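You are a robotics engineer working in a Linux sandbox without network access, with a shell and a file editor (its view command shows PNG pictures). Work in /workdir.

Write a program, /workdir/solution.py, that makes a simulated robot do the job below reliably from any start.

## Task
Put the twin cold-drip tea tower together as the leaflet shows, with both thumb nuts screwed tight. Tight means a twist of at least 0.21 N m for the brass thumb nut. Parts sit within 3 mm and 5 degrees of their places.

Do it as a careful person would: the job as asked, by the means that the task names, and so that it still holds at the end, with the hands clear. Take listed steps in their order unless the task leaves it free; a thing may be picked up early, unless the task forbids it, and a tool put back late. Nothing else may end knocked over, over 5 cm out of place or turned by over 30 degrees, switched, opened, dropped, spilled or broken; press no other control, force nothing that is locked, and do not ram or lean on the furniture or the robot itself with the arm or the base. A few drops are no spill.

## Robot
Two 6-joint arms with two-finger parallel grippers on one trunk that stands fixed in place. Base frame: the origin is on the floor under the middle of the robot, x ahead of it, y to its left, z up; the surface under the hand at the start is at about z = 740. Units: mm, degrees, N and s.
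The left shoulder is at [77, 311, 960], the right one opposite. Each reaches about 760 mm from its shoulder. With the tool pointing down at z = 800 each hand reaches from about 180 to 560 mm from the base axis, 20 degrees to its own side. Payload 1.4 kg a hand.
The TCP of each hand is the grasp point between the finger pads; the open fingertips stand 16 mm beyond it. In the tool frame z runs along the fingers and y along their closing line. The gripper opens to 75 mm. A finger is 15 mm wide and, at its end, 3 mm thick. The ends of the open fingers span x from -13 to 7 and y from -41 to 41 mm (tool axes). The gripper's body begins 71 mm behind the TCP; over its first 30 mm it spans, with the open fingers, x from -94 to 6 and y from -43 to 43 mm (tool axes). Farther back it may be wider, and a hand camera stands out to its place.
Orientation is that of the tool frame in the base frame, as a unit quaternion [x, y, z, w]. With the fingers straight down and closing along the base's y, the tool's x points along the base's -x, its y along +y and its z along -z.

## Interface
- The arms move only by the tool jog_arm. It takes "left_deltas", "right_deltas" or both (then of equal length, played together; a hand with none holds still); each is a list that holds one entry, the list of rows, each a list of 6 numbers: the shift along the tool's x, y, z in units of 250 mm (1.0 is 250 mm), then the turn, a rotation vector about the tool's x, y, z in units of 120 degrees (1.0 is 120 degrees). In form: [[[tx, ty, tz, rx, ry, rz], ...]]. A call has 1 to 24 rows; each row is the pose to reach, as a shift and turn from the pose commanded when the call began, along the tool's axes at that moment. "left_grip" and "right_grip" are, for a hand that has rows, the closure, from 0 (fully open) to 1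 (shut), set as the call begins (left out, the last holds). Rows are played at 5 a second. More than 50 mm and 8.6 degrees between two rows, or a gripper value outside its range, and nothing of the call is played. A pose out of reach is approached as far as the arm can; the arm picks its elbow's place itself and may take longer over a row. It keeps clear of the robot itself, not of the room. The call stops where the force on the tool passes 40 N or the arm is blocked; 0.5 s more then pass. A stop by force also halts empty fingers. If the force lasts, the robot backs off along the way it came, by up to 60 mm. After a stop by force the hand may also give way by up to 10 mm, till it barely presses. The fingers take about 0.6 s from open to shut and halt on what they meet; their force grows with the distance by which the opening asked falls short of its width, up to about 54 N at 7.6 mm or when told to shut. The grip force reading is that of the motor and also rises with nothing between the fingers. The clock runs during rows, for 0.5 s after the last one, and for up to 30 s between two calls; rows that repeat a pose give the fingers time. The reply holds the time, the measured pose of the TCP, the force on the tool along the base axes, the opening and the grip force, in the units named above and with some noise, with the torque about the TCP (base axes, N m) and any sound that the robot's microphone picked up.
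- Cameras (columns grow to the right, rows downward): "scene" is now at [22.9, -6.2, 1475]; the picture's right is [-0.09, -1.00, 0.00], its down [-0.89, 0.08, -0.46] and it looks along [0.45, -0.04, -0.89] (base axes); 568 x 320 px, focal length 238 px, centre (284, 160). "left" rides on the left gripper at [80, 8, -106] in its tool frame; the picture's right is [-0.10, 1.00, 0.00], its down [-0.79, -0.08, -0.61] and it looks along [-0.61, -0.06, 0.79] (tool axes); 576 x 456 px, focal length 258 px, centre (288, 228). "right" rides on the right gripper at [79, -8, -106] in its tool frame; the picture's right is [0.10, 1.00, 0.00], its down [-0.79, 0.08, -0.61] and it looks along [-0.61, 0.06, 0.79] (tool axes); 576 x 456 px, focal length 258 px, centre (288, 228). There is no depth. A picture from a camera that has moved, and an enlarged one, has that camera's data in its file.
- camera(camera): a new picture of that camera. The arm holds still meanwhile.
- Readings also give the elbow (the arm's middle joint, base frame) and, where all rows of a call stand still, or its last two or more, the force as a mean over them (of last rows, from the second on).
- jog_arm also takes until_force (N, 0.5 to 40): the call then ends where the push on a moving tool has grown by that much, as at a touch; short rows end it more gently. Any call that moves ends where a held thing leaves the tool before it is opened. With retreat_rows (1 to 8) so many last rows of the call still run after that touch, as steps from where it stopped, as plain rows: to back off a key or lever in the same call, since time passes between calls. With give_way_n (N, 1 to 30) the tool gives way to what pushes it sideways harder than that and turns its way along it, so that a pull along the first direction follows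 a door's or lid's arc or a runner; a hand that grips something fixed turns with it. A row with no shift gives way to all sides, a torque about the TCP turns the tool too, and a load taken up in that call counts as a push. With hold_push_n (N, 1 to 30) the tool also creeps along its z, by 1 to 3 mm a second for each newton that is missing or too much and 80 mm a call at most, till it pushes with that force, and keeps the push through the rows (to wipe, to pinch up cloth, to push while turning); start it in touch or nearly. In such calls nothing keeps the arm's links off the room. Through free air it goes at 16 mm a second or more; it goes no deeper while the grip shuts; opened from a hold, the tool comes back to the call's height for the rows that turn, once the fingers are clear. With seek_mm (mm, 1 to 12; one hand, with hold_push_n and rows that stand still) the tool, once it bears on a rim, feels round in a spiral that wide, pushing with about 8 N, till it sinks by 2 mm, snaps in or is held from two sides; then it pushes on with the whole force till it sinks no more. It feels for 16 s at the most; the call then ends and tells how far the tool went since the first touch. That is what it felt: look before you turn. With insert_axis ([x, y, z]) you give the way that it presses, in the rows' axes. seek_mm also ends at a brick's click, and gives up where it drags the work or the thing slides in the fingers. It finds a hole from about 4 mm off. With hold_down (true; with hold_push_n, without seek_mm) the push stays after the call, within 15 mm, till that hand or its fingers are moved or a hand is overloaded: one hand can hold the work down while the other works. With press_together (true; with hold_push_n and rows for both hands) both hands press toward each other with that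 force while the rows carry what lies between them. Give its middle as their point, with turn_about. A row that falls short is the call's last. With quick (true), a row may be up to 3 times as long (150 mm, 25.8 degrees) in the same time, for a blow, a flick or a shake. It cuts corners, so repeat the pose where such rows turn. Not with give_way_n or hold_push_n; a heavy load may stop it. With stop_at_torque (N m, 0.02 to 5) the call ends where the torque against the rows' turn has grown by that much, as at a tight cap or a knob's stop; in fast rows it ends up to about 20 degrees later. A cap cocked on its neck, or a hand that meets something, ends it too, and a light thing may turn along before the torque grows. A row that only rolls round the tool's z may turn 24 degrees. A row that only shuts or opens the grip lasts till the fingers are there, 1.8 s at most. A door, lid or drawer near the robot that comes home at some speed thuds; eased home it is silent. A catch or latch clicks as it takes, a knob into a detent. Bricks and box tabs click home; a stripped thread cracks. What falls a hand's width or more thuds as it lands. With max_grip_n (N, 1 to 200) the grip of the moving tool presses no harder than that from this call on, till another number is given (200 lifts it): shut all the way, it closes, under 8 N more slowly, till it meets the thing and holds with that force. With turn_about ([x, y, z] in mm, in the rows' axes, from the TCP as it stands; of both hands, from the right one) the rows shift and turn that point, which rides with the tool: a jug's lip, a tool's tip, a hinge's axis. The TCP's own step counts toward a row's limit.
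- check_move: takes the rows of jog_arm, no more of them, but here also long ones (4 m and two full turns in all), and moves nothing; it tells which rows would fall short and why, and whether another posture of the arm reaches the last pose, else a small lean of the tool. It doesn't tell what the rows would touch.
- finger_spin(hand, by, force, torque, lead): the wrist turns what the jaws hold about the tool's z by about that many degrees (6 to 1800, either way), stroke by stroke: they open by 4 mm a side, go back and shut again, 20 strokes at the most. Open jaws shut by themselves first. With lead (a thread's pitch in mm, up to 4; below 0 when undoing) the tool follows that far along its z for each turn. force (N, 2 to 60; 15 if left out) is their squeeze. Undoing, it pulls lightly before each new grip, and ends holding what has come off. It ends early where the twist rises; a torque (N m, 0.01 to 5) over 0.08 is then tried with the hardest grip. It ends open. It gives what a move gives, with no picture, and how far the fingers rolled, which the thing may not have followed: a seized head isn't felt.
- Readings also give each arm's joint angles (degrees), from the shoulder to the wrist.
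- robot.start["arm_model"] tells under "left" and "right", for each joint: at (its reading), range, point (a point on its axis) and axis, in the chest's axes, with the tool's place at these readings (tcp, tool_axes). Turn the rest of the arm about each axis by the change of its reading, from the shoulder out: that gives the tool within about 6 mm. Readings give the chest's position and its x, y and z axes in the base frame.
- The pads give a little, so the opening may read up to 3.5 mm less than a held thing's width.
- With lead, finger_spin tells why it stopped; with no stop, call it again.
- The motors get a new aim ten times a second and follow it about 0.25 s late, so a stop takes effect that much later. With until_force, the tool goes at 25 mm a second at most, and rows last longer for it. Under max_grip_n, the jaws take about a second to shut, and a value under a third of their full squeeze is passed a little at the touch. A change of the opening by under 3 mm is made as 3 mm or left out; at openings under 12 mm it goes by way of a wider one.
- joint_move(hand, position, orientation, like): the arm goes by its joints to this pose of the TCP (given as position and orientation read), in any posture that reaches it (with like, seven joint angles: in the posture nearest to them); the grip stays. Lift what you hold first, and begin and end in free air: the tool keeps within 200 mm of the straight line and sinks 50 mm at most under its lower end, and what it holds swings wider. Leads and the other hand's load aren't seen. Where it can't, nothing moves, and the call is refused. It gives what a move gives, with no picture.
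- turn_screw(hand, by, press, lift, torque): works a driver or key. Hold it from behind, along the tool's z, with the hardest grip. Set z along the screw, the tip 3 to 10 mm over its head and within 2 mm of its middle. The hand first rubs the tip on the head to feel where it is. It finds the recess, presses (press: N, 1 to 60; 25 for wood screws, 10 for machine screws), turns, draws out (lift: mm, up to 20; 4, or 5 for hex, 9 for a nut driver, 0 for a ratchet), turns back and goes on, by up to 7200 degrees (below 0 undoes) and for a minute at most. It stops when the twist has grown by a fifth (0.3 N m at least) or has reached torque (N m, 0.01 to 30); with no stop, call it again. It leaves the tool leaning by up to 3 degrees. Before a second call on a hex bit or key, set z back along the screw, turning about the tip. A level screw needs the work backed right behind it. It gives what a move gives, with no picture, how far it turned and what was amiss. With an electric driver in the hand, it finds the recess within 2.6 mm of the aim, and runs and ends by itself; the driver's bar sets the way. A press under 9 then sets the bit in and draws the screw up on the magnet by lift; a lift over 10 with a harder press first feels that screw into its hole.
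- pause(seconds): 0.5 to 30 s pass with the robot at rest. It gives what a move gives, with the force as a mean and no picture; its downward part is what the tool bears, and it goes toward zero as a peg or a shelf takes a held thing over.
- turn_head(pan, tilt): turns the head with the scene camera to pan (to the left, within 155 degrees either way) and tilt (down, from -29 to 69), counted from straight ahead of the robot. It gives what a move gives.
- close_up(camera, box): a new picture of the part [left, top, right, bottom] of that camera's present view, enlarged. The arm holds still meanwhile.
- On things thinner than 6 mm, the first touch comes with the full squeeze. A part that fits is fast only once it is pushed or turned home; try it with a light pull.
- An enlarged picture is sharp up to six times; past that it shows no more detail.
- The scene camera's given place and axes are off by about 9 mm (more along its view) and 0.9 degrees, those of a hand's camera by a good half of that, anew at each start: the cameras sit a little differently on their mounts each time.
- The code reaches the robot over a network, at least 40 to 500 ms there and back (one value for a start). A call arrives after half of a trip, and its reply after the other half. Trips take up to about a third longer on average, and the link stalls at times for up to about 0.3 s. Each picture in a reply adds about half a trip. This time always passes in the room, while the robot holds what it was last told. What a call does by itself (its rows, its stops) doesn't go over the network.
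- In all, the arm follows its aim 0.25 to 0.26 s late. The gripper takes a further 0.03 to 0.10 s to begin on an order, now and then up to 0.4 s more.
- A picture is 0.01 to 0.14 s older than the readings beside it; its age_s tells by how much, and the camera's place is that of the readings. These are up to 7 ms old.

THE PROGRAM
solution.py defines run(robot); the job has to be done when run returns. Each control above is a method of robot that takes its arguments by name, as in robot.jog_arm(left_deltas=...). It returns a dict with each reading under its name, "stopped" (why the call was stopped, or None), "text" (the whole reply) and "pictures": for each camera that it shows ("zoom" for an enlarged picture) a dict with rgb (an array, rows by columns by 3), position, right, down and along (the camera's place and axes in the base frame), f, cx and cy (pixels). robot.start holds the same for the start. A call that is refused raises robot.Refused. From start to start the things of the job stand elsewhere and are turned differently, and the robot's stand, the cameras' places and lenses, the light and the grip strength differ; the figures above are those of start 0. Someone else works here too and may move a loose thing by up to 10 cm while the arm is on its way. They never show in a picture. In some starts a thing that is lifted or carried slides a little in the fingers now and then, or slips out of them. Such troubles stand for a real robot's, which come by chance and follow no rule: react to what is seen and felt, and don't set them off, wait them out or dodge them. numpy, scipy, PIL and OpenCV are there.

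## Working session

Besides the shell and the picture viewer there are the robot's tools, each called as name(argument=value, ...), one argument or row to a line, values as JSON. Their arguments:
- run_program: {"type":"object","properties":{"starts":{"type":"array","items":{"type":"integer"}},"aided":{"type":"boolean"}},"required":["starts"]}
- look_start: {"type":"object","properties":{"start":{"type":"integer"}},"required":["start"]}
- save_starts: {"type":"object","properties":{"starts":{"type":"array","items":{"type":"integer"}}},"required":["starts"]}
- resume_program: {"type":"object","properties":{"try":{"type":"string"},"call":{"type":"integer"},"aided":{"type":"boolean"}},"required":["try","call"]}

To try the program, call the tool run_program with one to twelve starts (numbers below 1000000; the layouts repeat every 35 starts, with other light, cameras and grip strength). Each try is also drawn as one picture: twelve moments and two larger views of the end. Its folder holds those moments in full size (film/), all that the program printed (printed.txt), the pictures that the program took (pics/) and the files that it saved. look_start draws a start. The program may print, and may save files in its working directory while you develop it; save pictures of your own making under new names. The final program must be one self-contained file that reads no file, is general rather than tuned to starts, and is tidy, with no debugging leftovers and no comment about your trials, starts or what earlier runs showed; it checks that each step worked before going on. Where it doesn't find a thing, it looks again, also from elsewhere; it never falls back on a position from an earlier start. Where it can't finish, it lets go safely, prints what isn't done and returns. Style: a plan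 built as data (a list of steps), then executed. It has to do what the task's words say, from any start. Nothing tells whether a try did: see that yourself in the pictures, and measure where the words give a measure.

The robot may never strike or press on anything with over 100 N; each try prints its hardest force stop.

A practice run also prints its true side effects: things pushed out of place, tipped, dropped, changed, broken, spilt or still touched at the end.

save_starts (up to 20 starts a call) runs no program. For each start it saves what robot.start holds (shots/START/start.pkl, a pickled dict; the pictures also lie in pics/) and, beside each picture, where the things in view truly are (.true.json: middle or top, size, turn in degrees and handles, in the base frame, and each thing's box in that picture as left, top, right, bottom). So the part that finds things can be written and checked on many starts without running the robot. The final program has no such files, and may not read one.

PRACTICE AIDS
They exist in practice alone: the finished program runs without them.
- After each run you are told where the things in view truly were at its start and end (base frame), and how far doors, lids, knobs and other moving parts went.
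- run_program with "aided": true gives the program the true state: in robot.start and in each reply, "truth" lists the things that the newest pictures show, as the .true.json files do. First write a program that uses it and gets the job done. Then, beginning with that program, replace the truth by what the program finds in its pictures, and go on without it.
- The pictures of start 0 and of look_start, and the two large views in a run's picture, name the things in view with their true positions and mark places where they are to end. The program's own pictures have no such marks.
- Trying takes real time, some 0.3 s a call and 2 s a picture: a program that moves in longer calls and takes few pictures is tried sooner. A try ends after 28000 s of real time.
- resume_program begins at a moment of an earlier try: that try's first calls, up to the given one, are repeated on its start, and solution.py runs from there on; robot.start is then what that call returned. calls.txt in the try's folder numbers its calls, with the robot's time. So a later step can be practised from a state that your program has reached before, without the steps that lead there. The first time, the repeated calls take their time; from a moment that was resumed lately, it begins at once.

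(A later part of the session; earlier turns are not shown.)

View /tmp/a.png

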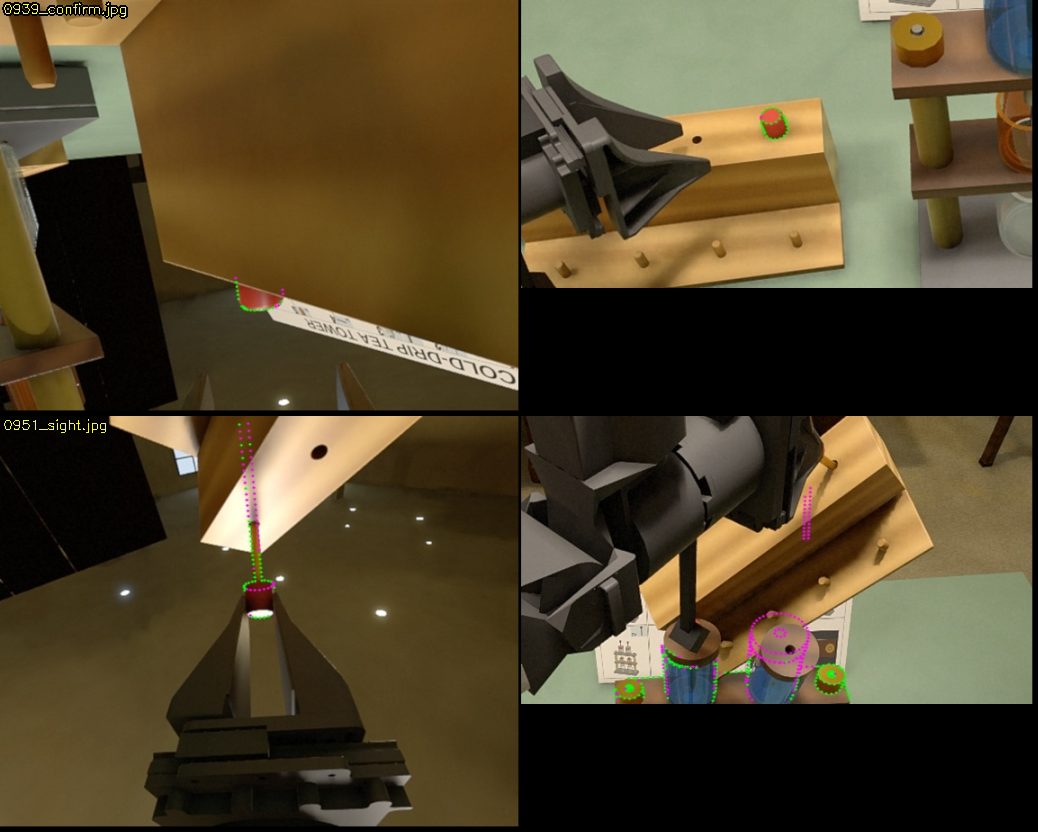

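```bash
cd /workdir; wc -l src/*; cat src/40_arm.py src/50_rig.py
```

```text
   108 src/10_geometry.py
   217 src/20_shapes.py
   269 src/30_fitting.py
   111 src/40_arm.py
   400 src/50_rig.py
   241 src/60_survey.py
   201 src/65_calibration.py
   241 src/70_grasps.py
   427 src/80_skills.py
   136 src/90_plan.py
  2351 total


# ---------------------------------------------------------------------------- the arms

LIMITS = np.array([[-148, -88, 24, -88, 6, -118], [173, 118, 175, 88, 174, 118]]) * DEG
AXES = (2, 1, 1, 1, 2, 0)
STRAIGHT = np.array([0, 0, 90, 0, 90, 0]) * DEG
FLANGE = shift(166.3, 0, -44) @ spin(1, 90 * DEG)
MASSES = np.array([0, 1.47, 0.98, 0.47, 0.4, 0.7])
MASS_CENTRES = np.array([(0, 0, 0), (0, 0, 132), (122, 0, 54), (55, 0, 0), (35, 0, 0), (80, 0, 0)])
FLEX = np.array([0, 0.04, 0.08, 0.2, 0.5, 0]) * DEG
SLOP = np.array([0, 0.05, 0, 0.08, 0.05, 0]) * DEG
STIFFNESS = np.array([80, 80, 80, 10, 10, 10.0])
PLAY = np.array([0.115, 0, 0, 0, 0, 0]) * DEG


class Linkage:
    """Kinematics of one arm as its motors count, and the calibrated way from there to the true pose."""

    def __init__(self, side):
        self.links = pose(at=[(60, 300 * side, 960), (20, 0, 0), (0, 0, 264), (245, 0, 60), (74, 0, 0), (0, 0, 0)])
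        self.side, self.signs = side, np.array([-side, 1, 1, 1, side, -side])
        self.trunk, self.offsets, self.flex = np.eye(4), np.zeros(6), FLEX.copy()

    def steps(self, q):
        angles = (q - STRAIGHT) * self.signs
        return [self.links[j] @ spin(AXES[j], angles[..., j]) for j in range(6)]

    def frames(self, q):
        """Poses of the six links and the tool."""
        return np.stack(list(itertools.accumulate(self.steps(q) + [FLANGE], np.matmul)), -3)

    def forward(self, q):
        return self.frames(q)[..., 6, :, :]

    def backward(self, T):
        """Joint angles for tool poses; not a number where a pose is out of reach."""
        wrist = (T @ inverse(FLANGE))
        x, y, z = np.moveaxis(wrist[..., :3, 3] - self.links[0, :3, 3], -1, 0)
        azimuth = np.arctan2(y, x)
        M = spin(2, -azimuth) @ wrist
        pitch = np.arctan2(-M[..., 2, 0], M[..., 0, 0])
        yaw, roll = np.arcsin(np.clip(M[..., 1, 0], -1, 1)), np.arctan2(-M[..., 1, 2], M[..., 1, 1])
        out, up = np.hypot(x, y) - 20 - 74 * np.cos(pitch), z + 74 * np.sin(pitch)
        upper, fore, span = 264, np.hypot(245, 60), np.hypot(out, up)
        with np.errstate(invalid="ignore", divide="ignore"):
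            shoulder = np.arctan2(out, up) - np.arccos((upper ** 2 + span ** 2 - fore ** 2) / (2 * upper * span))
            elbow = np.pi + np.arctan2(60, 245) - np.arccos((upper ** 2 + fore ** 2 - span ** 2) / (2 * upper * fore))
        return np.stack([-self.side * azimuth, shoulder, elbow, pitch - shoulder - elbow + np.pi / 2,
                         np.pi / 2 + self.side * yaw, -self.side * roll], -1)

    def weight_torques(self, q):
        frames = self.frames(q)[..., :6, :3, :]
        centres = (frames @ np.c_[MASS_CENTRES, np.ones(6)][..., None])[..., 0]
        beyond = np.triu(np.ones((6, 6))) * MASSES
        levers = beyond @ centres - beyond.sum(1)[:, None] * frames[..., 3]
        axes = (frames[..., :3] @ np.eye(3)[list(AXES)][..., None])[..., 0] * self.signs[:, None]
        return (axes * np.cross(levers, -9.81e-3 * UP)).sum(-1)

    def strain(self, q, force, moment=(0, 0, 0)):
        """How far the joints have to be aimed beyond their angles for the tool to exert a force and a moment (N m)."""
        frames = self.frames(q)
        axes = (frames[..., :6, :3, :3] @ np.eye(3)[list(AXES)][..., None])[..., 0] * self.signs[:, None]
        levers = (frames[..., 6:, :3, 3] - frames[..., :6, :3, 3]) / 1000
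        return (axes * (np.cross(levers, force) + moment)).sum(-1) / STIFFNESS

    def true_angles(self, q, drift=0):
        torques = self.weight_torques(q)
        return q + self.offsets + self.flex * torques + SLOP * np.tanh(torques / 0.05) - PLAY * drift

    def true_frames(self, q, drift=0):
        return self.trunk @ self.frames(self.true_angles(q, drift))

    def angles_for(self, T):
        """The motor angles that bring the tool truly to these poses."""
        wanted = self.backward(inverse(self.trunk) @ T)
        return 2 * wanted - self.offsets - self.true_angles(wanted - self.offsets)


def leeway(q):
    """Degrees to the nearest joint limit; less where the wrist comes close to the shoulder's upright axis."""
    upper, fore, last = np.moveaxis(np.cumsum(q[..., 1:4], -1), -1, 0)
    out = 20 + 264 * np.sin(upper) + 245 * np.sin(fore) - 60 * np.cos(fore) + 74 * np.sin(last)
    return np.nan_to_num(np.minimum(np.minimum(q - LIMITS[0], LIMITS[1] - q).min(-1) / DEG, (out - 70) / 3), nan=-99)


def finger_shape(side):
    """A finger in the tool frame with the gripper shut. Sections are (z, least x, most x, thickness)."""
    sections = [(16, -9, 6, 3), (-10, -24, 5, 7), (-36, -53, 5, 16), (-54, -94, 5, 25), (-68, -94, 5, 25)]
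    shape = Shape()
    for pair in zip(sections, sections[1:]):
        shape.hull(np.array([(x, side * y, z) for z, x0, x1, thick in pair for x in (x0, x1) for y in (0, thick)], float))
    return shape


def hand_shape(side):
    """The gripper's body and motor, the camera's stalk and the camera."""
    shape = Shape().box((-94, 6), (-43, 43), (-90, -68)).box((-92, -16), (-29, 29), (-165, -90))
    shape.box((-16, 72), (-12, 12), (-130, -118))
    return shape.hull(np.array([(x, side * y, z) for x, z in ((80, -104), (99, -124), (84, -138), (64, -118)) for y in (-12, 22)], float))


LINK_SHAPES = {
    1: Shape().box((-40, 40), (-45, 45), (-30, 300)),
    2: Shape().box((-35, 270), (-42, 42), (20, 98)),
    3: Shape().box((-30, 105), (-35, 35), (-35, 75)),
    4: Shape().box((-35, 40), (-32, 32), (-32, 32)),
}
DECK = Thing(Shape().box((-200, 166), (-402, 402), (850, 892)), np.eye(4))
POSTS = Thing(Shape().box((-40, 40), (-40, 40), (890, 1440)).box((10, 110), (250, 350), (890, 1000))
              .box((10, 110), (-350, -250), (890, 1000)), np.eye(4))


# ---------------------------------------------------------------------------- hands and cameras

FULL_WIDTH, EMPTY = 75.0, 5.0
PARKED = np.array([-100, -10, 105, 80, 90, 0]) * DEG
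ROW_SHIFT, ROW_TURN = 44.0, 7.8 * DEG
LAG = np.array([0.2, 0.3, 0.4, 0.45, 0.15, 0.25]) * DEG
MOST_BIAS = np.array([0.9, 1.3, 1.3, 3, 2, 3]) * DEG


class Trouble(Exception):
    """Something did not work as meant."""


class Blocked(Trouble):
    """A move was stopped."""


def camera_pose(picture):
    u, _, v = np.linalg.svd(np.transpose([picture["right"], picture["down"], picture["along"]]))
    return pose(u @ v, picture["position"])


class Hand(Linkage):
    """One arm: what its motors read, what they were last told, and what it holds."""

    def __init__(self, name, start):
        super().__init__(1 if name == "left" else -1)
        self.name, self.q, self.aim, self.drift = name, None, None, 0
        self.held, self.grip, self.origin = None, None, None
        self.note(start)
        self.aim, self.bias, self.in_step = self.q, np.zeros(6), False
        self.lens, self.eye_error = start["pictures"][name], np.eye(4)
        self.mount = inverse(self.forward(self.q)) @ camera_pose(self.lens)
        self.body, self.fingers = hand_shape(self.side), [finger_shape(side) for side in SIDES]
        self.finger_skins = [finger.skin(8) for finger in self.fingers]
        self.skins = [(link, shape.skin(32), 14) for link, shape in LINK_SHAPES.items()] + [(6, self.body.skin(15), 4)]

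    def note(self, reply):
        T = pose(Rotation.from_quat(reply[self.name + "_orientation"]).as_matrix(), reply[self.name + "_position"])
        q = self.backward(T)
        if np.isnan(q).any():
            q = np.delete(reply[self.name + "_joint angles"], 2) * DEG
        if self.q is not None and abs(q[0] - self.q[0]) > 0.06 * DEG:
            self.drift = np.sign(self.aim[0] - q[0])
        self.q, self.width = q, reply[self.name + "_width"]

    def tool(self):
        return self.true_frames(self.q, self.drift)[6]

    def wanted(self):
        """The pose that the arm was last meant to take; its aim lies beyond that by the bias."""
        return self.true_frames(self.aim - self.bias)[6]

    def efforts(self, way):
        """How many rows' worth each step between the postures is."""
        poses = self.forward(way)
        steps = inverse(poses[:-1]) @ poses[1:]
        return np.max([np.linalg.norm(steps[:, :3, 3], axis=1) / ROW_SHIFT, Rotation.from_matrix(steps[:, :3, :3]).magnitude() / ROW_TURN,
                       np.abs(np.diff(way, axis=0)).max(1) / (12 * DEG)], 0)

    def eye(self):
        return self.tool() @ self.mount @ self.eye_error

    def parts(self):
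        frames = self.true_frames(self.q, self.drift)
        return ([Thing(shape, frames[link]) for link, shape in LINK_SHAPES.items()] + [Thing(self.body, frames[6])]
                + [Thing(finger, frames[6] @ shift(0, side * self.width / 2, 0)) for side, finger in zip(SIDES, self.fingers)])

    def load(self):
        return apply(self.grip, self.held.shape.skin(12)) if self.held else None

    def points(self, q, width, load=None):
        """Points on the arm's surface at each posture, and the extra room that each is to be given."""
        frames = self.true_frames(q).astype(np.float32)
        skins = self.skins + [(6, skin + (0, side * width / 2, 0), 0) for side, skin in zip(SIDES, self.finger_skins)]
        if load is not None:
            skins = skins + [(6, load, 0)]
        points = np.concatenate([apply(frames[:, link], skin).astype(np.float32) for link, skin, _ in skins], 1)
        return points, np.concatenate([np.full(len(skin), room, np.float32) for _, skin, room in skins])


def clearance(points, extra, things, enough, floor=-np.inf):
    """For each set of points, its least distance from the things and the floor, up to what is enough."""
    gaps = np.minimum(points[..., 2] - floor - extra, enough)
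    flat, flat_gaps, flat_extra = points.reshape(-1, 3), gaps.reshape(-1), np.tile(extra, len(points))
    x, y, z = np.ascontiguousarray(flat.T)
    for thing in things:
        corners = thing.corners()
        low, high = corners.min(0) - enough - 14, corners.max(0) + enough + 14
        near = np.flatnonzero((z < high[2]) & (y > low[1]) & (y < high[1]) & (x > low[0]) & (x < high[0]))
        if len(near):
            planes, local = thing.planes().astype(np.float32), flat[near].T
            depth = np.min([(solid[:, :3] @ local + solid[:, 3:]).max(0) for solid in planes], 0)
            flat_gaps[near] = np.minimum(flat_gaps[near], depth - flat_extra[near])
    return gaps.min(1)


class Rig:
    """The robot's controls, in calibrated terms, and the things known to be around it."""

    def __init__(self, robot):
        self.robot, self.things, self.fences, self.base, self.map = robot, [], [], None, None
        self.lost, self.refuted, self.leads, self.caddy_load = set(), [], [], []
        self.random, self.variety = np.random.default_rng(0), 0.0
        self.hands = [Hand(name, robot.start) for name in ("left", "right")]
        self.head_lens, self.head_error = robot.start["pictures"]["scene"], np.eye(4)

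    def call(self, control, **arguments):
        try:
            reply = getattr(self.robot, control)(**arguments)
        except self.robot.Refused as refusal:
            raise Trouble(f"{control} was refused: {refusal}") from None
        if "left_position" in reply:
            for hand in self.hands:
                hand.note(reply)
                if hand.held:
                    hand.held.T = hand.tool() @ hand.grip
        return reply

    def play(self, hand, postures, opening=None, **options):
        """Plays one row for each posture. The opening, in mm, is set as the first row begins."""
        if np.isnan(postures).any():
            raise Trouble(f"a move is out of the {hand.name} arm's reach")
        if not hand.in_step and np.any(postures != hand.aim):
            self.catch_up(hand)
        way = np.vstack([hand.aim, postures])
        postures = np.vstack([np.linspace(a, b, int(0.93 * effort) + 2)[1:] for a, b, effort in zip(way, way[1:], hand.efforts(way))])
        for first in range(0, len(postures), 24):
            part = np.array(postures[first:first + 24])
            steps = inverse(hand.forward(hand.aim)) @ hand.forward(part)
            rows = np.c_[steps[:, :3, 3] / 250, Rotation.from_matrix(steps[:, :3, :3]).as_rotvec() / (120 * DEG)]
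            if opening is not None:
                options[hand.name + "_grip"] = float(np.clip(1 - opening / FULL_WIDTH, 0, 1))
            before, hand.aim = hand.aim, part[-1]
            try:
                reply = self.call("jog_arm", **{hand.name + "_deltas": [rows.tolist()]}, **options)
            except Trouble:
                hand.aim = before
                raise
            if reply["stopped"] or "out of reach" in reply["text"] or np.abs(hand.aim - hand.q).max() > 12 * DEG:
                hand.aim, hand.in_step = hand.q, False
                raise Blocked(reply["stopped"] or f"the {hand.name} arm fell short")
            if hand.held and hand.width < EMPTY:
                raise Trouble(f"the {hand.held.kind} has slipped out of the fingers")
        return reply

    def catch_up(self, hand):
        """Makes the arm's present pose its aim, which is unknown at the start and after a stop. If refused, it is tried again later."""
        T = hand.forward(hand.q)
        hand.aim, hand.bias = hand.q, np.zeros(6)
        with contextlib.suppress(Trouble):
            self.call("joint_move", hand=hand.name, position=T[:3, 3].tolist(),
                      orientation=Rotation.from_matrix(T[:3, :3]).as_quat().tolist(), like=np.insert(hand.q / DEG, 2, 0).tolist())
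            hand.in_step = True

    def rows_along(self, hand, way):
        """Postures for rows that follow a dense way and ease off at both of its ends."""
        effort = np.r_[0, np.cumsum(hand.efforts(way) + 1e-9)]
        count = int(effort[-1]) + 3
        speeds = np.minimum(1, 0.35 * np.minimum(np.arange(count) + 1, count - np.arange(count)))
        marks = np.cumsum(speeds) / speeds.sum() * effort[-1]
        return np.transpose([np.interp(marks, effort, angles) for angles in way.T])

    def swing(self, hand, corners, opening=None):
        """Moves through the postures, straight in joint angles."""
        corners = [hand.aim] + list(corners)
        legs = [self.rows_along(hand, np.linspace(a, b, 30)) for a, b in zip(corners, corners[1:])]
        return self.play(hand, np.vstack(legs), opening)

    def other(self, hand):
        return self.hands[hand is self.hands[0]]

    def holder(self, thing):
        return next((hand for hand in self.hands if hand.held is thing), None)

    def tower(self):
        return [thing for thing in self.things if thing.seat is not None]

    def loose(self):
        return [thing for thing in self.things if thing.seat is None]

    def obstacles(self, hand):
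        return [thing for thing in self.things if thing is not hand.held] + self.fences + self.other(hand).parts()

    def room(self, hand, q, width, obstacles, load=None, enough=30):
        """Clearance at each posture; far below zero beyond the joints' range. Gaps to the arm's own body count double."""
        gaps, good = np.full(len(q), -99.0), np.flatnonzero(leeway(q) > 0)
        upper_arm, wrist = Thing(LINK_SHAPES[1], np.eye(4)), len(hand.skins[0][1]) + len(hand.skins[1][1])
        for first in range(0, len(good), 200):
            chunk = good[first:first + 200]
            points, extra = hand.points(q[chunk], width, load)
            from_shoulder = apply(inverse(hand.true_frames(q[chunk])[:, 1]).astype(np.float32), points[:, wrist:])
            gaps[chunk] = np.min([clearance(points, extra, obstacles, enough, TABLE),
                                  2 * clearance(points[:, wrist:], extra[wrist:] + 2, [DECK, POSTS], enough / 2),
                                  2 * clearance(from_shoulder, extra[wrist:], [upper_arm], enough / 2)], 0)
        return gaps

    def route(self, hand, goal, width, margin=30):
        """Postures that lead to the goal with room to spare; near a tight end less room will do."""
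        obstacles, load = self.obstacles(hand), hand.load()
        ends = np.clip([hand.aim, goal], LIMITS[0] + 1e-3, LIMITS[1] - 1e-3)
        end_rooms, end_places = self.room(hand, ends, width, obstacles, load, margin), hand.forward(ends)[:, :3, 3]

        def free(a, b):
            way = np.linspace(a, b, int(np.abs(b - a).max() / (2 * DEG)) + 3)
            away = np.linalg.norm(hand.forward(way)[:, None, :3, 3] - end_places, axis=2)
            needed = np.minimum((end_rooms - 2 + 0.25 * np.maximum(away - 20, 0)).min(1), margin - 1)
            return all((self.room(hand, way[k::4], width, obstacles, load, margin) >= needed[k::4]).all() for k in (2, 0, 1, 3))

        if free(*ends):
            return [goal]
        tools = hand.true_frames(ends)[:, 6]
        offsets = [[0, 0, up] - back * T[:3, 2] for T in tools for up in (0, 50, 110, 180, 260) for back in (0, 50, 110)]
        vias = np.vstack([hand.angles_for(moved(np.repeat(tools, 15, 0), offsets)),
                          ends.mean(0) + self.random.normal(size=(150, 6)) * (np.abs(ends[1] - ends[0]) / 2 + 25 * DEG), [PARKED]])
        nodes = np.vstack([ends, vias[self.room(hand, vias, width, obstacles, load, margin) >= min(margin - 1, end_rooms.min())]])
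        lengths = np.abs((nodes[:, None] - nodes) * (1.3, 1.3, 1, 0.8, 0.7, 0.6)).max(2) + 0.25
        lengths[0, 1] = lengths[1, 0] = np.inf
        proven = set()
        for _ in range(250):
            before = dijkstra(lengths, indices=1, return_predecessors=True)[1]
            if before[0] < 0:
                break
            chain = [0]
            while chain[-1] != 1:
                chain.append(before[chain[-1]])
            for a, b in zip(chain, chain[1:]):
                if (a, b) not in proven and not free(nodes[a], nodes[b]):
                    lengths[a, b] = lengths[b, a] = np.inf
                    break
                proven.add((a, b))
            else:
                return list(nodes[chain[1:-1]]) + [goal]
        if margin > 12:
            return self.route(hand, goal, width, margin / 2)
        raise Trouble(f"no free way for the {hand.name} arm")

    def travel(self, hand, goal, opening=None, margin=30):
        if np.abs(goal - hand.aim).max() > 0.1 * DEG or opening is not None:
            self.swing(hand, self.route(hand, goal, max(hand.width, opening or 0), margin), opening)
            hand.bias = np.zeros(6)

    def glide(self, hand, T, pace=10, **options):
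        """Moves the tool straight to a pose by about the pace, in mm, for each row."""
        start = hand.wanted()
        twist = twist_of(inverse(start) @ T)
        count = int(max(np.linalg.norm(twist[:3]) / pace, np.linalg.norm(twist[3:]) / (0.3 * pace * DEG))) + 1
        way = hand.angles_for(np.array([blend(start, T, share) for share in np.r_[1:count + 1, count] / count]))
        if leeway(way).min() < -1:
            raise Trouble(f"a straight move is out of the {hand.name} arm's reach")
        return self.play(hand, way + hand.bias, **options)

    def settle(self, hand, T, back, tolerance, points=((0, 0, 0),), tries=6):
        """Comes up to a pose from behind, again and again, till friction lets the tool's points stop close enough."""
        goal = hand.angles_for(T)
        away = np.clip(7 * (hand.angles_for(moved(T, 2 * back)) - goal), -5 * DEG, 5 * DEG)
        if not hand.bias.any():
            hand.bias = -LAG * np.sign(away)
        away = np.sign(away) * np.maximum(np.abs(away), 1.2 * DEG)
        for attempt in range(tries):
            self.play(hand, goal + hand.bias + np.outer([0.7, 1, 1, 0.75, 0.5, 0.3, 0.13, 0, 0], away))
            misses = apply(hand.tool(), points) - apply(T, points)
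            miss = np.linalg.norm(misses - 0.7 * np.outer(misses @ back, back), axis=1).max()
            if miss < tolerance * (1 + 0.15 * attempt):
                break
            hand.bias = np.clip(hand.bias + (0.55 if attempt else 0.8) * np.clip(goal - hand.q, -DEG, DEG), -MOST_BIAS, MOST_BIAS)
            if attempt and misses.mean(0) @ back > 6:
                raise Blocked(f"something is in the {hand.name} hand's way")

    def set_opening(self, hand, opening, **options):
        self.play(hand, hand.aim[None], opening, **options)

    def turn_head(self, pan, tilt):
        self.call("turn_head", pan=pan, tilt=tilt)
        self.head_lens = self.call("camera", camera="scene")["pictures"]["scene"]

    def eye(self, hand):
        """Pose of a hand's camera, or of the head's for no hand."""
        return hand.eye() if hand else camera_pose(self.head_lens) @ self.head_error

    def pixels(self, hand, points):
        lens, local = hand.lens if hand else self.head_lens, apply(inverse(self.eye(hand)), points)
        return local[:, :2] / np.maximum(local[:, 2:], 1) * lens["f"] + (lens["cx"], lens["cy"])

    def snap(self, hand, box):
        return self.call("close_up", camera=hand.name if hand else "scene", box=[int(v) for v in box])["pictures"]["zoom"]

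    def look(self, hand, points=None, border=8):
        """A view from a hand's camera or the head's, enlarged so that the points fill it."""
        size = np.array((hand.lens if hand else self.head_lens)["rgb"].shape[1::-1])
        pixels = np.array([(0, 0), size]) if points is None else np.clip(self.pixels(hand, points), 0, size)
        span = size * np.clip(((np.ptp(pixels, axis=0) + 2 * border) / size).max(), 1 / 6, 1)
        low = np.clip((pixels.min(0) + pixels.max(0) - span) / 2, 0, size - span)
        picture = self.snap(hand, np.r_[low, low + span].round())
        return self.view(hand, picture["rgb"], picture["f"], (picture["cx"], picture["cy"]), camera_pose(picture))

    def view(self, hand, rgb, f, centre, given, turn=np.eye(4)):
        parts = [DECK] + [part for h in self.hands for part in h.parts()]
        blockers = grown(planes_of(parts), 2 if hand else 4) @ self.eye(hand) @ turn
        view = View(rgb, f, centre, blockers[blockers[..., 3].max(1) > 0])
        view.hand, view.given, view.turn, view.stances = hand, given, turn, {h: (tuple(h.q), h.drift) for h in self.hands}
        return view


class Fit(Adjustment):
    """An adjustment whose cameras ride on the robot. Reaches tell for some things by how many mm they may be off."""

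    def __init__(self, rig, reaches=(), calibrated=True):
        super().__init__()
        self.rig, self.reaches, self.jitter = rig, {rig.base: 0.25, **dict(reaches)}, (0.12 if calibrated else 0.06) * DEG
        self.tools, self.cameras, self.arms, self.anchors = {}, {}, {}, {}
        self.head = self.node(np.eye(4), spread(0.6, 0.05) if calibrated else spread((7, 7, 11), 0.8))
        for hand in rig.hands:
            root = self.node(hand.trunk @ hand.links[0], spread(0.3, 0.02) if calibrated else spread((12, 4, 4), (0.3, 0.7, 0)))
            eye = self.node(hand.eye_error, spread(0.35, 0.05) if calibrated else spread(2.8, 0.45))
            joints = np.full(6, 0.04) if calibrated else np.array([1.0, 0.4, 0.8, 2.8, 1.5, 1.9])
            self.arms[hand] = root, eye, self.unknowns(6), self.unknowns(6), joints * DEG, FLEX * (0 if calibrated else 0.3)

    def tool(self, hand, view):
        key = hand, view.stances[hand]
        if key not in self.tools:
            root, _, offsets, flexes, offset_sigmas, flex_sigmas = self.arms[hand]
            q, noise = np.array(key[1][0]), self.unknowns(6)
            node, torques = Node(root, inverse(hand.links[0])), hand.weight_torques(q)
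            for j, step in enumerate(hand.steps(hand.true_angles(q, key[1][1]))):
                basis = np.outer(np.eye(6)[3 + AXES[j]] * hand.signs[j], [offset_sigmas[j], flex_sigmas[j] * torques[j], self.jitter])
                node = Node(node, step, np.array([offsets[j], flexes[j], noise[j]]), basis)
            self.tools[key] = Node(node, FLANGE)
        return self.tools[key]

    def camera(self, view):
        if view not in self.cameras:
            if view.hand:
                mount = Node(self.tool(view.hand, view), inverse(view.hand.forward(np.array(view.stances[view.hand][0]))) @ view.given)
                node = under(mount, self.arms[view.hand][1])
            else:
                node = Node(None, view.given @ self.rig.head_error, self.head.columns, self.head.basis)
            self.cameras[view] = Node(node, view.turn)
        return self.cameras[view]

    def anchor(self, thing):
        """The node of a thing, with the freedom that its situation leaves it. A held thing's is in the tool frame."""
        if thing not in self.anchors:
            reach, holder, parent, T = self.reaches.get(thing, 2.0), self.rig.holder(thing), None, thing.T
            about = pose(spin(2, heading(T))[:3, :3], thing.centre())
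            if holder:
                about, T, doubts = np.eye(4), holder.grip, spread((reach, 0.7, reach), (0.25 * reach, 1.2 * reach, 0.25 * reach))
            elif thing is self.rig.base:
                doubts = spread((reach, reach, 0), (0, 0, reach / 3))
            elif thing.seat is not None:
                parent, T = self.anchor(self.rig.base), inverse(self.rig.base.T) @ T
                about, doubts = T, spread(reach / 3, reach / (10 if thing.kind == "shelf" else 3))
                if thing.kind == "nut":
                    doubts = spread((0.2, 0.2, reach / 2), 0)
            elif thing.kind == "shelf":
                doubts = spread((reach, reach, min(reach, 5)), (min(reach, 5), min(reach / 2, 3), reach / 2))
            elif thing.kind in BULKY:
                doubts = spread((reach, reach, 0), (0, 0, reach / 2))
            elif standing(T) and (T[2, 3] < TABLE + 14 or thing.kind == "nut"):
                doubts = spread((reach, reach, min(reach, 3) if thing.kind in ("tank", "chamber") else 0.5), (0.7, 0.7, 0))
            else:
                doubts = spread((reach, reach, min(reach, 2.5)), 1.5 * reach)
            self.anchors[thing] = Node(self.node(about, doubts, parent), inverse(about) @ T)
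        return self.anchors[thing]

    def place(self, thing, view):
        holder = self.rig.holder(thing)
        return under(self.tool(holder, view), self.anchor(thing)) if holder else self.anchor(thing)

    def spot(self, view, thing, **options):
        others = planes_of(t for t in self.rig.things if t is not thing)
        return self.see(view, self.camera(view), self.place(thing, view), thing.shape, others, **options)

    def spot_tower(self, view, without=(), **options):
        """Fits all that is built so far as one shape."""
        shape, built = Shape(), [thing for thing in self.rig.tower() if thing not in without]
        for thing in built:
            shape.join(thing.shape, inverse(self.rig.base.T) @ thing.T)
        others = planes_of(t for t in self.rig.things if t not in built)
        return self.see(view, self.camera(view), self.anchor(self.rig.base), shape, others, slack=0.25, **options)

    def commit(self):
        """Makes the estimate what is known of the things."""
        if self.rig.base in self.anchors:
            change = self.pose(self.anchors[self.rig.base]) @ inverse(self.rig.base.T)
            for thing in self.rig.tower():
                thing.T = change @ thing.T
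        for thing, node in self.anchors.items():
            holder, thing.T = self.rig.holder(thing), self.pose(node)
            if holder:
                holder.grip, thing.T = thing.T, holder.tool() @ thing.T

    def adopt(self):
        """Makes the estimate the robot's calibration."""
        self.rig.head_error = self.rig.head_error @ self.pose(self.head)
        for hand, (root, eye, offsets, flexes, offset_sigmas, flex_sigmas) in self.arms.items():
            hand.trunk, hand.eye_error = self.pose(root) @ inverse(hand.links[0]), self.pose(eye)
            hand.offsets, hand.flex = hand.offsets + offset_sigmas * self.x[offsets], hand.flex + flex_sigmas * self.x[flexes]
```

```bash
cd /workdir; cat src/70_grasps.py
```

```text
# ---------------------------------------------------------------------------- choosing grasps

class Hold(NamedTuple):
    height: float     # of the grasp point on the part
    width: float      # of the part there
    depth: float      # how far beyond the TCP the grasp point lies on the fingers


class Manner(NamedTuple):
    """How a kind of part is handled."""
    holds: tuple      # best first
    lift: float       # how far the part is raised straight up from where it rests
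    play: float       # how far off its lower end may be as it enters
    hover: float = 5  # how far over the mouth it is lined up


MANNERS = {
    "spacer": Manner((Hold(86, 24, 0), Hold(72, 24, 0), Hold(76, 24, 10)), 50, 1.2),
    "flask": Manner((Hold(40, 58, 3),), 40, 0.9),
    "shelf": Manner((Hold(9, 56, 6), Hold(14, 56, 6)), 40, 0.7, 9),
    "chamber": Manner((Hold(60, 46, 0), Hold(46, 46, 0)), 45, 1.5),
    "filter": Manner((Hold(61, 13, 5), Hold(60, 13, 13)), 40, 0.8),
    "nut": Manner((Hold(13.5, 30, 6), Hold(11, 30, 9)), 40, 0.6),
    "tank": Manner((Hold(76, 56, 0), Hold(58, 56, 0)), 45, 1.5),
    "lid": Manner((Hold(18.5, 57, 6),), 40, 0.9),
    "needle": Manner((Hold(90.5, 18, 6), Hold(87, 18, 12)), 95, 1.0),
}
SHELF_HOLDS = (-121, -60, -30, 0, 30, 50, 65, 80)
TRESTLE = Shape().box((-130, 130), (-70, 70), (-30, 0))
SWEEP = Shape().box((-95, 60), (-50, 50), (-170, 16))
REVERSIBLE = ("spacer", "nut", "shelf")
STANDOFF = 70.0
STROKE_STEP = 7.2     # degrees between the tool poses of a stroke around a nut


class Grasp(NamedTuple):
    merit: float
    ease: float
    hand: Hand
    hold: Hold
    source: np.ndarray    # the part's pose where it is taken
    pick: np.ndarray      # the tool's pose on the part there, in the part's frame
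    back: np.ndarray      # the direction from which the hand comes
    target: np.ndarray    # the part's pose where it is left
    place: np.ndarray     # the tool's pose on the part there


def opening_for(hold):
    return min(FULL_WIDTH, hold.width + 20)


def leaning(hold, pitch):
    """The tool's pose on a part with the fingers closing across it, leaning by the pitch."""
    return shift(0, 0, hold.height) @ spin(1, np.pi - pitch * DEG) @ shift(0, 0, -hold.depth)


@functools.cache
def tool_poses(hand, kind, hold):
    """Rows of tool poses on a part, which differ within a row by a symmetry of the part, and the merit of each row."""
    flat = kind == "shelf"
    xs, pitches = np.array(list(itertools.product(SHELF_HOLDS if flat else [0], range(-40, 65, 4) if flat else range(-170, 190, 10)))).T
    rows, skin = moved(leaning(hold, pitches), np.outer(xs, (1, 0, 0))), hand.body.skin(15)
    merits = -2 * MANNERS[kind].holds.index(hold) - 3 * (pitches < 0) - np.abs(pitches - 35) / 30 - 0.12 * np.abs(xs)
    free = clearance(apply(rows, skin), np.zeros(len(skin)), [Thing(SHAPES[kind], np.eye(4))], 30) > 6
    return spin(2, np.arange(0, 360, 180 if flat else 15) * DEG) @ rows[free, None], merits[free]


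def ease(rig, hand, tools, stops, obstacles):
    """How comfortably the hand works around each tool pose; not above zero where it cannot.

    A stop is an offset from the poses, the opening there, and the least room that it needs."""
    score, stances = np.full(len(tools), 12.0), [hand.angles_for(moved(tools, offset)) for offset, _, _ in stops]
    for q in stances:
        score = np.minimum(score, leeway(q) - 2)
    for q, (_, opening, least) in zip(stances, stops):
        alive = np.flatnonzero(score > 0)
        room = rig.room(hand, q[alive], opening, obstacles, enough=14) - least
        score[alive] = np.minimum(score[alive], room if least > 0 else np.where(room > 0, 12, room))
    return score


def ease_of_leaving(rig, hand, tools, opening, obstacles):
    """Ease of the free hand's way to or from the tool poses, along its fingers or from above, and that way."""
    ways = np.array([-tools[:, :3, 2], 0 * tools[:, :3, 2] + UP])
    scores = np.array([ease(rig, hand, tools, [(share * STANDOFF * way + 4 * UP, opening, 2) for share in (0.25, 0.6, 1)], obstacles)
                       for way in ways]) - [[0], [0.5]]
    return scores.max(0), ways[scores.argmax(0), np.arange(len(tools))]


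def ease_of_visit(rig, hand, tools, rise, width, opening, obstacles):
    """Ease of taking or leaving a part at the tool poses and of carrying it over the rise, and the free hand's way."""
    stops = [(0 * UP, opening, -1), (7 * UP, opening, 2)] + [(z * UP, width, 2) for z in np.linspace(rise, 0, int(rise / 35) + 1, False)]
    score, ways = ease(rig, hand, tools, stops, obstacles), np.zeros((len(tools), 3))
    alive = np.flatnonzero(score > 0)
    if len(alive):
        leaving, ways[alive] = ease_of_leaving(rig, hand, tools[alive], opening, obstacles)
        score[alive] = np.minimum(score[alive], leaving)
    return score, ways


class Site:
    """A pose at which a part is taken or left, with the ease of every hand's every hold there."""

    def __init__(self, rig, part, T, rise, taking=True, partners=()):
        """With partners, only the rows of tool poses that serve at one of those sites are tried."""
        self.kind, self.T, self.eases, self.ways = part.kind, T, {}, {}
        obstacles = [thing for thing in rig.things if thing is not part]
        if part.kind == "shelf" and T[2, 3] < TABLE + 40:
            obstacles.append(Thing(TRESTLE, T))
        for key in itertools.product(rig.hands, MANNERS[part.kind].holds):
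            hand, hold = key
            tools = T @ tool_poses(hand, part.kind, hold)[0]
            tried = np.abs(tools[..., 2, 1]) < 0.26
            if partners:
                tried &= np.max([partner.eases[key].max(1) for partner in partners], 0)[:, None] > 0
            self.eases[key], self.ways[key] = np.zeros(tried.shape), np.zeros(tried.shape + (3,))
            if tried.any():
                opening = opening_for(hold) if taking else hold.width + 12
                self.eases[key][tried], self.ways[key][tried] = ease_of_visit(rig, hand, tools[tried], rise, hold.width, opening, obstacles)

    def scope(self):
        """The sum of all eases."""
        return sum(np.maximum(eases, 0).sum() for eases in self.eases.values())


def best_grasp(rig, source, target):
    """The best way to take a part at one site and leave it at another, or None. A rig that has had to retry varies its choice."""
    found = []
    for (hand, hold), picks in source.eases.items():
        places, (holds, merits) = target.eases[hand, hold], tool_poses(hand, source.kind, hold)
        worst = np.minimum(picks[:, :, None], places[:, None])
        if worst.max() > 0:
            starts, ends = hand.angles_for(source.T @ holds)[:, :, None], hand.angles_for(target.T @ holds)[:, None]
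            pairs = 2 * worst + 0.3 * (picks[:, :, None] + places[:, None]) + merits[:, None, None]
            pairs -= np.abs(starts - ends).max(-1) + 1.5 * np.abs(ends[..., 4] - np.pi / 2)
            pairs += rig.variety * rig.random.normal(size=(len(pairs), 1, pairs.shape[2]))
            row, i, j = np.unravel_index(np.where(worst > 0, pairs, -np.inf).argmax(), pairs.shape)
            found.append(Grasp(pairs[row, i, j], worst[row, i, j], hand, hold, source.T, holds[row, i],
                               source.ways[hand, hold][row, i], target.T, holds[row, j]))
    return max(found, key=lambda grasp: grasp.merit, default=None)


def frames_of(part):
    """The poses by which a resting part may be reckoned: either end up if both are alike, and with y level if it lies."""
    frames = [part.T]
    if part.kind in REVERSIBLE:
        frames.append(part.T @ moved(spin(1, np.pi), 2 * part.shape.centre()))
        frames = [T for T in frames if T[2, 2] > -0.5]
    return [T if part.kind == "shelf" or standing(T) else T @ spin(2, np.arctan2(T[2, 1], T[2, 0])) for T in frames]


def free_places(rig, part, lying=False):
    """Poses in which a part can be left on bare table, the roomiest and handiest first."""
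    poses = [T for T in resting_poses(part.kind, lying)[::5 if part.kind == "shelf" or lying else 1] if (abs(T[2, 2]) < 0.3) == lying]
    spots = np.array(list(itertools.product(range(220, 600, 25), range(-475, 500, 25), [0])), float)
    poses = moved(np.array(poses)[:, None], spots).reshape(-1, 4, 4)
    poses[:, 2, 3] -= apply(poses, np.vstack(part.shape.corners))[..., 2].min(1) - TABLE
    skin = apply(poses, part.shape.skin(20))
    room = np.minimum(rig.map.bare_around(skin).min(1) + 12, clearance(skin, np.zeros(skin.shape[1]), [t for t in rig.things if t is not part], 70))
    merits = room - 0.15 * np.hypot(poses[:, 0, 3] - 390, np.abs(poses[:, 1, 3]) - 170)
    return poses[[k for k in np.argsort(-merits) if room[k] > 18]]


class Option(NamedTuple):
    merit: float
    ease: float
    part: Thing
    grasp: Grasp


def halts(rig, part, site, goal):
    """Options for moving a part to a handier place on the table. Those that leave the goal out of reach have no ease."""
    options = []
    for lying in [False] * (part.kind != "needle") + [True] * (part.kind == "needle" or part.kind in TOPPLES and not standing(site.T)):
        places = free_places(rig, part, lying)
        axes = places[:, :3, 0] * places[:, :1, 0] if part.kind == "shelf" else places[:, :3, 2]
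        for T in places[distinct(np.c_[places[:, :3, 3], 350 * axes], 110, 45)]:
            halt = Site(rig, part, T, MANNERS[part.kind].lift, True, [site, goal])
            legs = best_grasp(rig, site, halt), best_grasp(rig, halt, goal)
            if all(legs):
                options.append(Option(min(leg.merit for leg in legs) - 6, min(leg.ease for leg in legs), part, legs[0]))
                if options[-1].ease > 6 or sum(option.ease > 0 for option in options) > 7:
                    return options
            elif legs[0] and legs[0].ease > 2 and np.linalg.norm(T[:3, 3] - site.T[:3, 3]) > 60:
                options.append(Option(legs[0].merit - 100 - 0.1 * np.hypot(T[0, 3] - 400, T[1, 3]), 0, part, legs[0]))
    return options


def plan_transfer(rig, parts, seat, rise):
    """The best option for taking one of the parts to the seat, or else to a handier place on the table, or None."""
    sites = [(part, Site(rig, part, T, MANNERS[part.kind].lift)) for part in parts for T in frames_of(part)]
    grasps = [(part, best_grasp(rig, site, Site(rig, part, seat, rise, False, [site]))) for part, site in sites]
    options = [Option(grasp.merit, grasp.ease, part, grasp) for part, grasp in grasps if grasp]
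    for part, site in sorted(sites, key=lambda entry: -entry[1].scope()):
        if site.scope() and all(option.ease <= (6 if part.kind == "shelf" else 3.5) for option in options):
            options += halts(rig, part, site, Site(rig, part, seat, rise, False))
    return max(options, key=lambda option: option.merit, default=None)


def plan_drag(rig, shelf):
    """A hand, its pose with the shut fingertips just behind a shelf, its way there, and the pull that draws the shelf out."""
    others, out = [thing for thing in rig.things if thing is not shelf], unit(shelf.T[:3, 1] * (1, 1, 0) * shelf.T[0, 1])
    skin, found = apply(shelf.T, shelf.shape.skin(15)), []
    gaps = clearance(skin + np.outer(range(10, 70, 10), out)[:, None], np.zeros(len(skin)), others, 20)
    pull = (12 + 10 * np.cumprod(gaps > 6).sum()) * out
    along, swing, lean, roll = np.array(list(itertools.product((-70, -35, 0, 35, 70), range(-60, 61, 20), (30, 40, 48, 56), range(0, 360, 20)))).T
    tips = shelf.centre() + np.outer(along, shelf.T[:3, 0]) - 45 * out
    tools = moved(spin(2, swing * DEG) @ spin(1, np.pi + lean * DEG) @ spin(2, roll * DEG) @ shift(0, 0, -16), tips)
    for hand in rig.hands:
        eases, ways = ease_of_leaving(rig, hand, tools, 0, rig.things)
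        eases = np.min([eases, ease(rig, hand, tools, [(0 * UP, 0, 0), (6 * UP, 0, 3)], rig.things),
                        ease(rig, hand, tools, [(pull / 2, 0, 0), (pull, 0, 0), (pull + 30 * UP, 0, 3)], others)], 0)
        best = np.argmax(np.where(eases > 0, eases - np.abs(along) / 20 - np.abs(swing) / 40 + rig.variety * rig.random.normal(size=len(eases)), -99))
        NOTE("drag", hand.name, eases[best], along[best], swing[best], lean[best], roll[best], pull, int((eases > 0).sum()))
        found.append((eases[best], hand, tools[best], ways[best], pull))
    best = max(found, key=lambda entry: entry[0])
    if best[0] <= 0 or pull[0] < 25:
        raise Trouble("no hand can take the shelf or draw it out")
    return best[1:]


def plan_stroke(rig, nut, opening):
    """The hand and the tool poses of the longest clockwise stroke around a nut, and the way to its first pose."""
    obstacles, found = [thing for thing in rig.things if thing is not nut], []
    for hand, pitch in itertools.product(rig.hands, range(30, 100, 10)):
        tools = rig.base.T @ nut.seat @ spin(2, np.arange(0, -360, -STROKE_STEP) * DEG) @ leaning(MANNERS["nut"].holds[0], pitch)
        eases, q = ease(rig, hand, tools, [(0 * UP, opening, 0), (8 * UP, opening, 2)], obstacles), hand.angles_for(tools)
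        good = (eases > 3) & (np.abs(q - np.roll(q, 1, 0)).max(1) < 15 * DEG)
        if good.any():
            leaving, ways = ease_of_leaving(rig, hand, moved(tools, 6 * UP), opening, obstacles)
            onward = (np.arange(len(tools))[:, None] + np.arange(20)) % len(tools)
            runs = np.cumprod(good[onward], 1) * (leaving > 1)[:, None]
            merits = (runs * (1.4 + 0.03 * eases[onward])).sum(1) - abs(pitch - 50) / 12 + rig.variety * rig.random.normal()
            first = merits.argmax()
            found.append((merits[first], hand, tools[onward[first][runs[first] > 0]], ways[first]))
    found = [entry for entry in found if len(entry[2]) > 4]
    if not found:
        raise Trouble("no hand can turn the nut")
    return max(found, key=lambda entry: entry[0])[1:]
```

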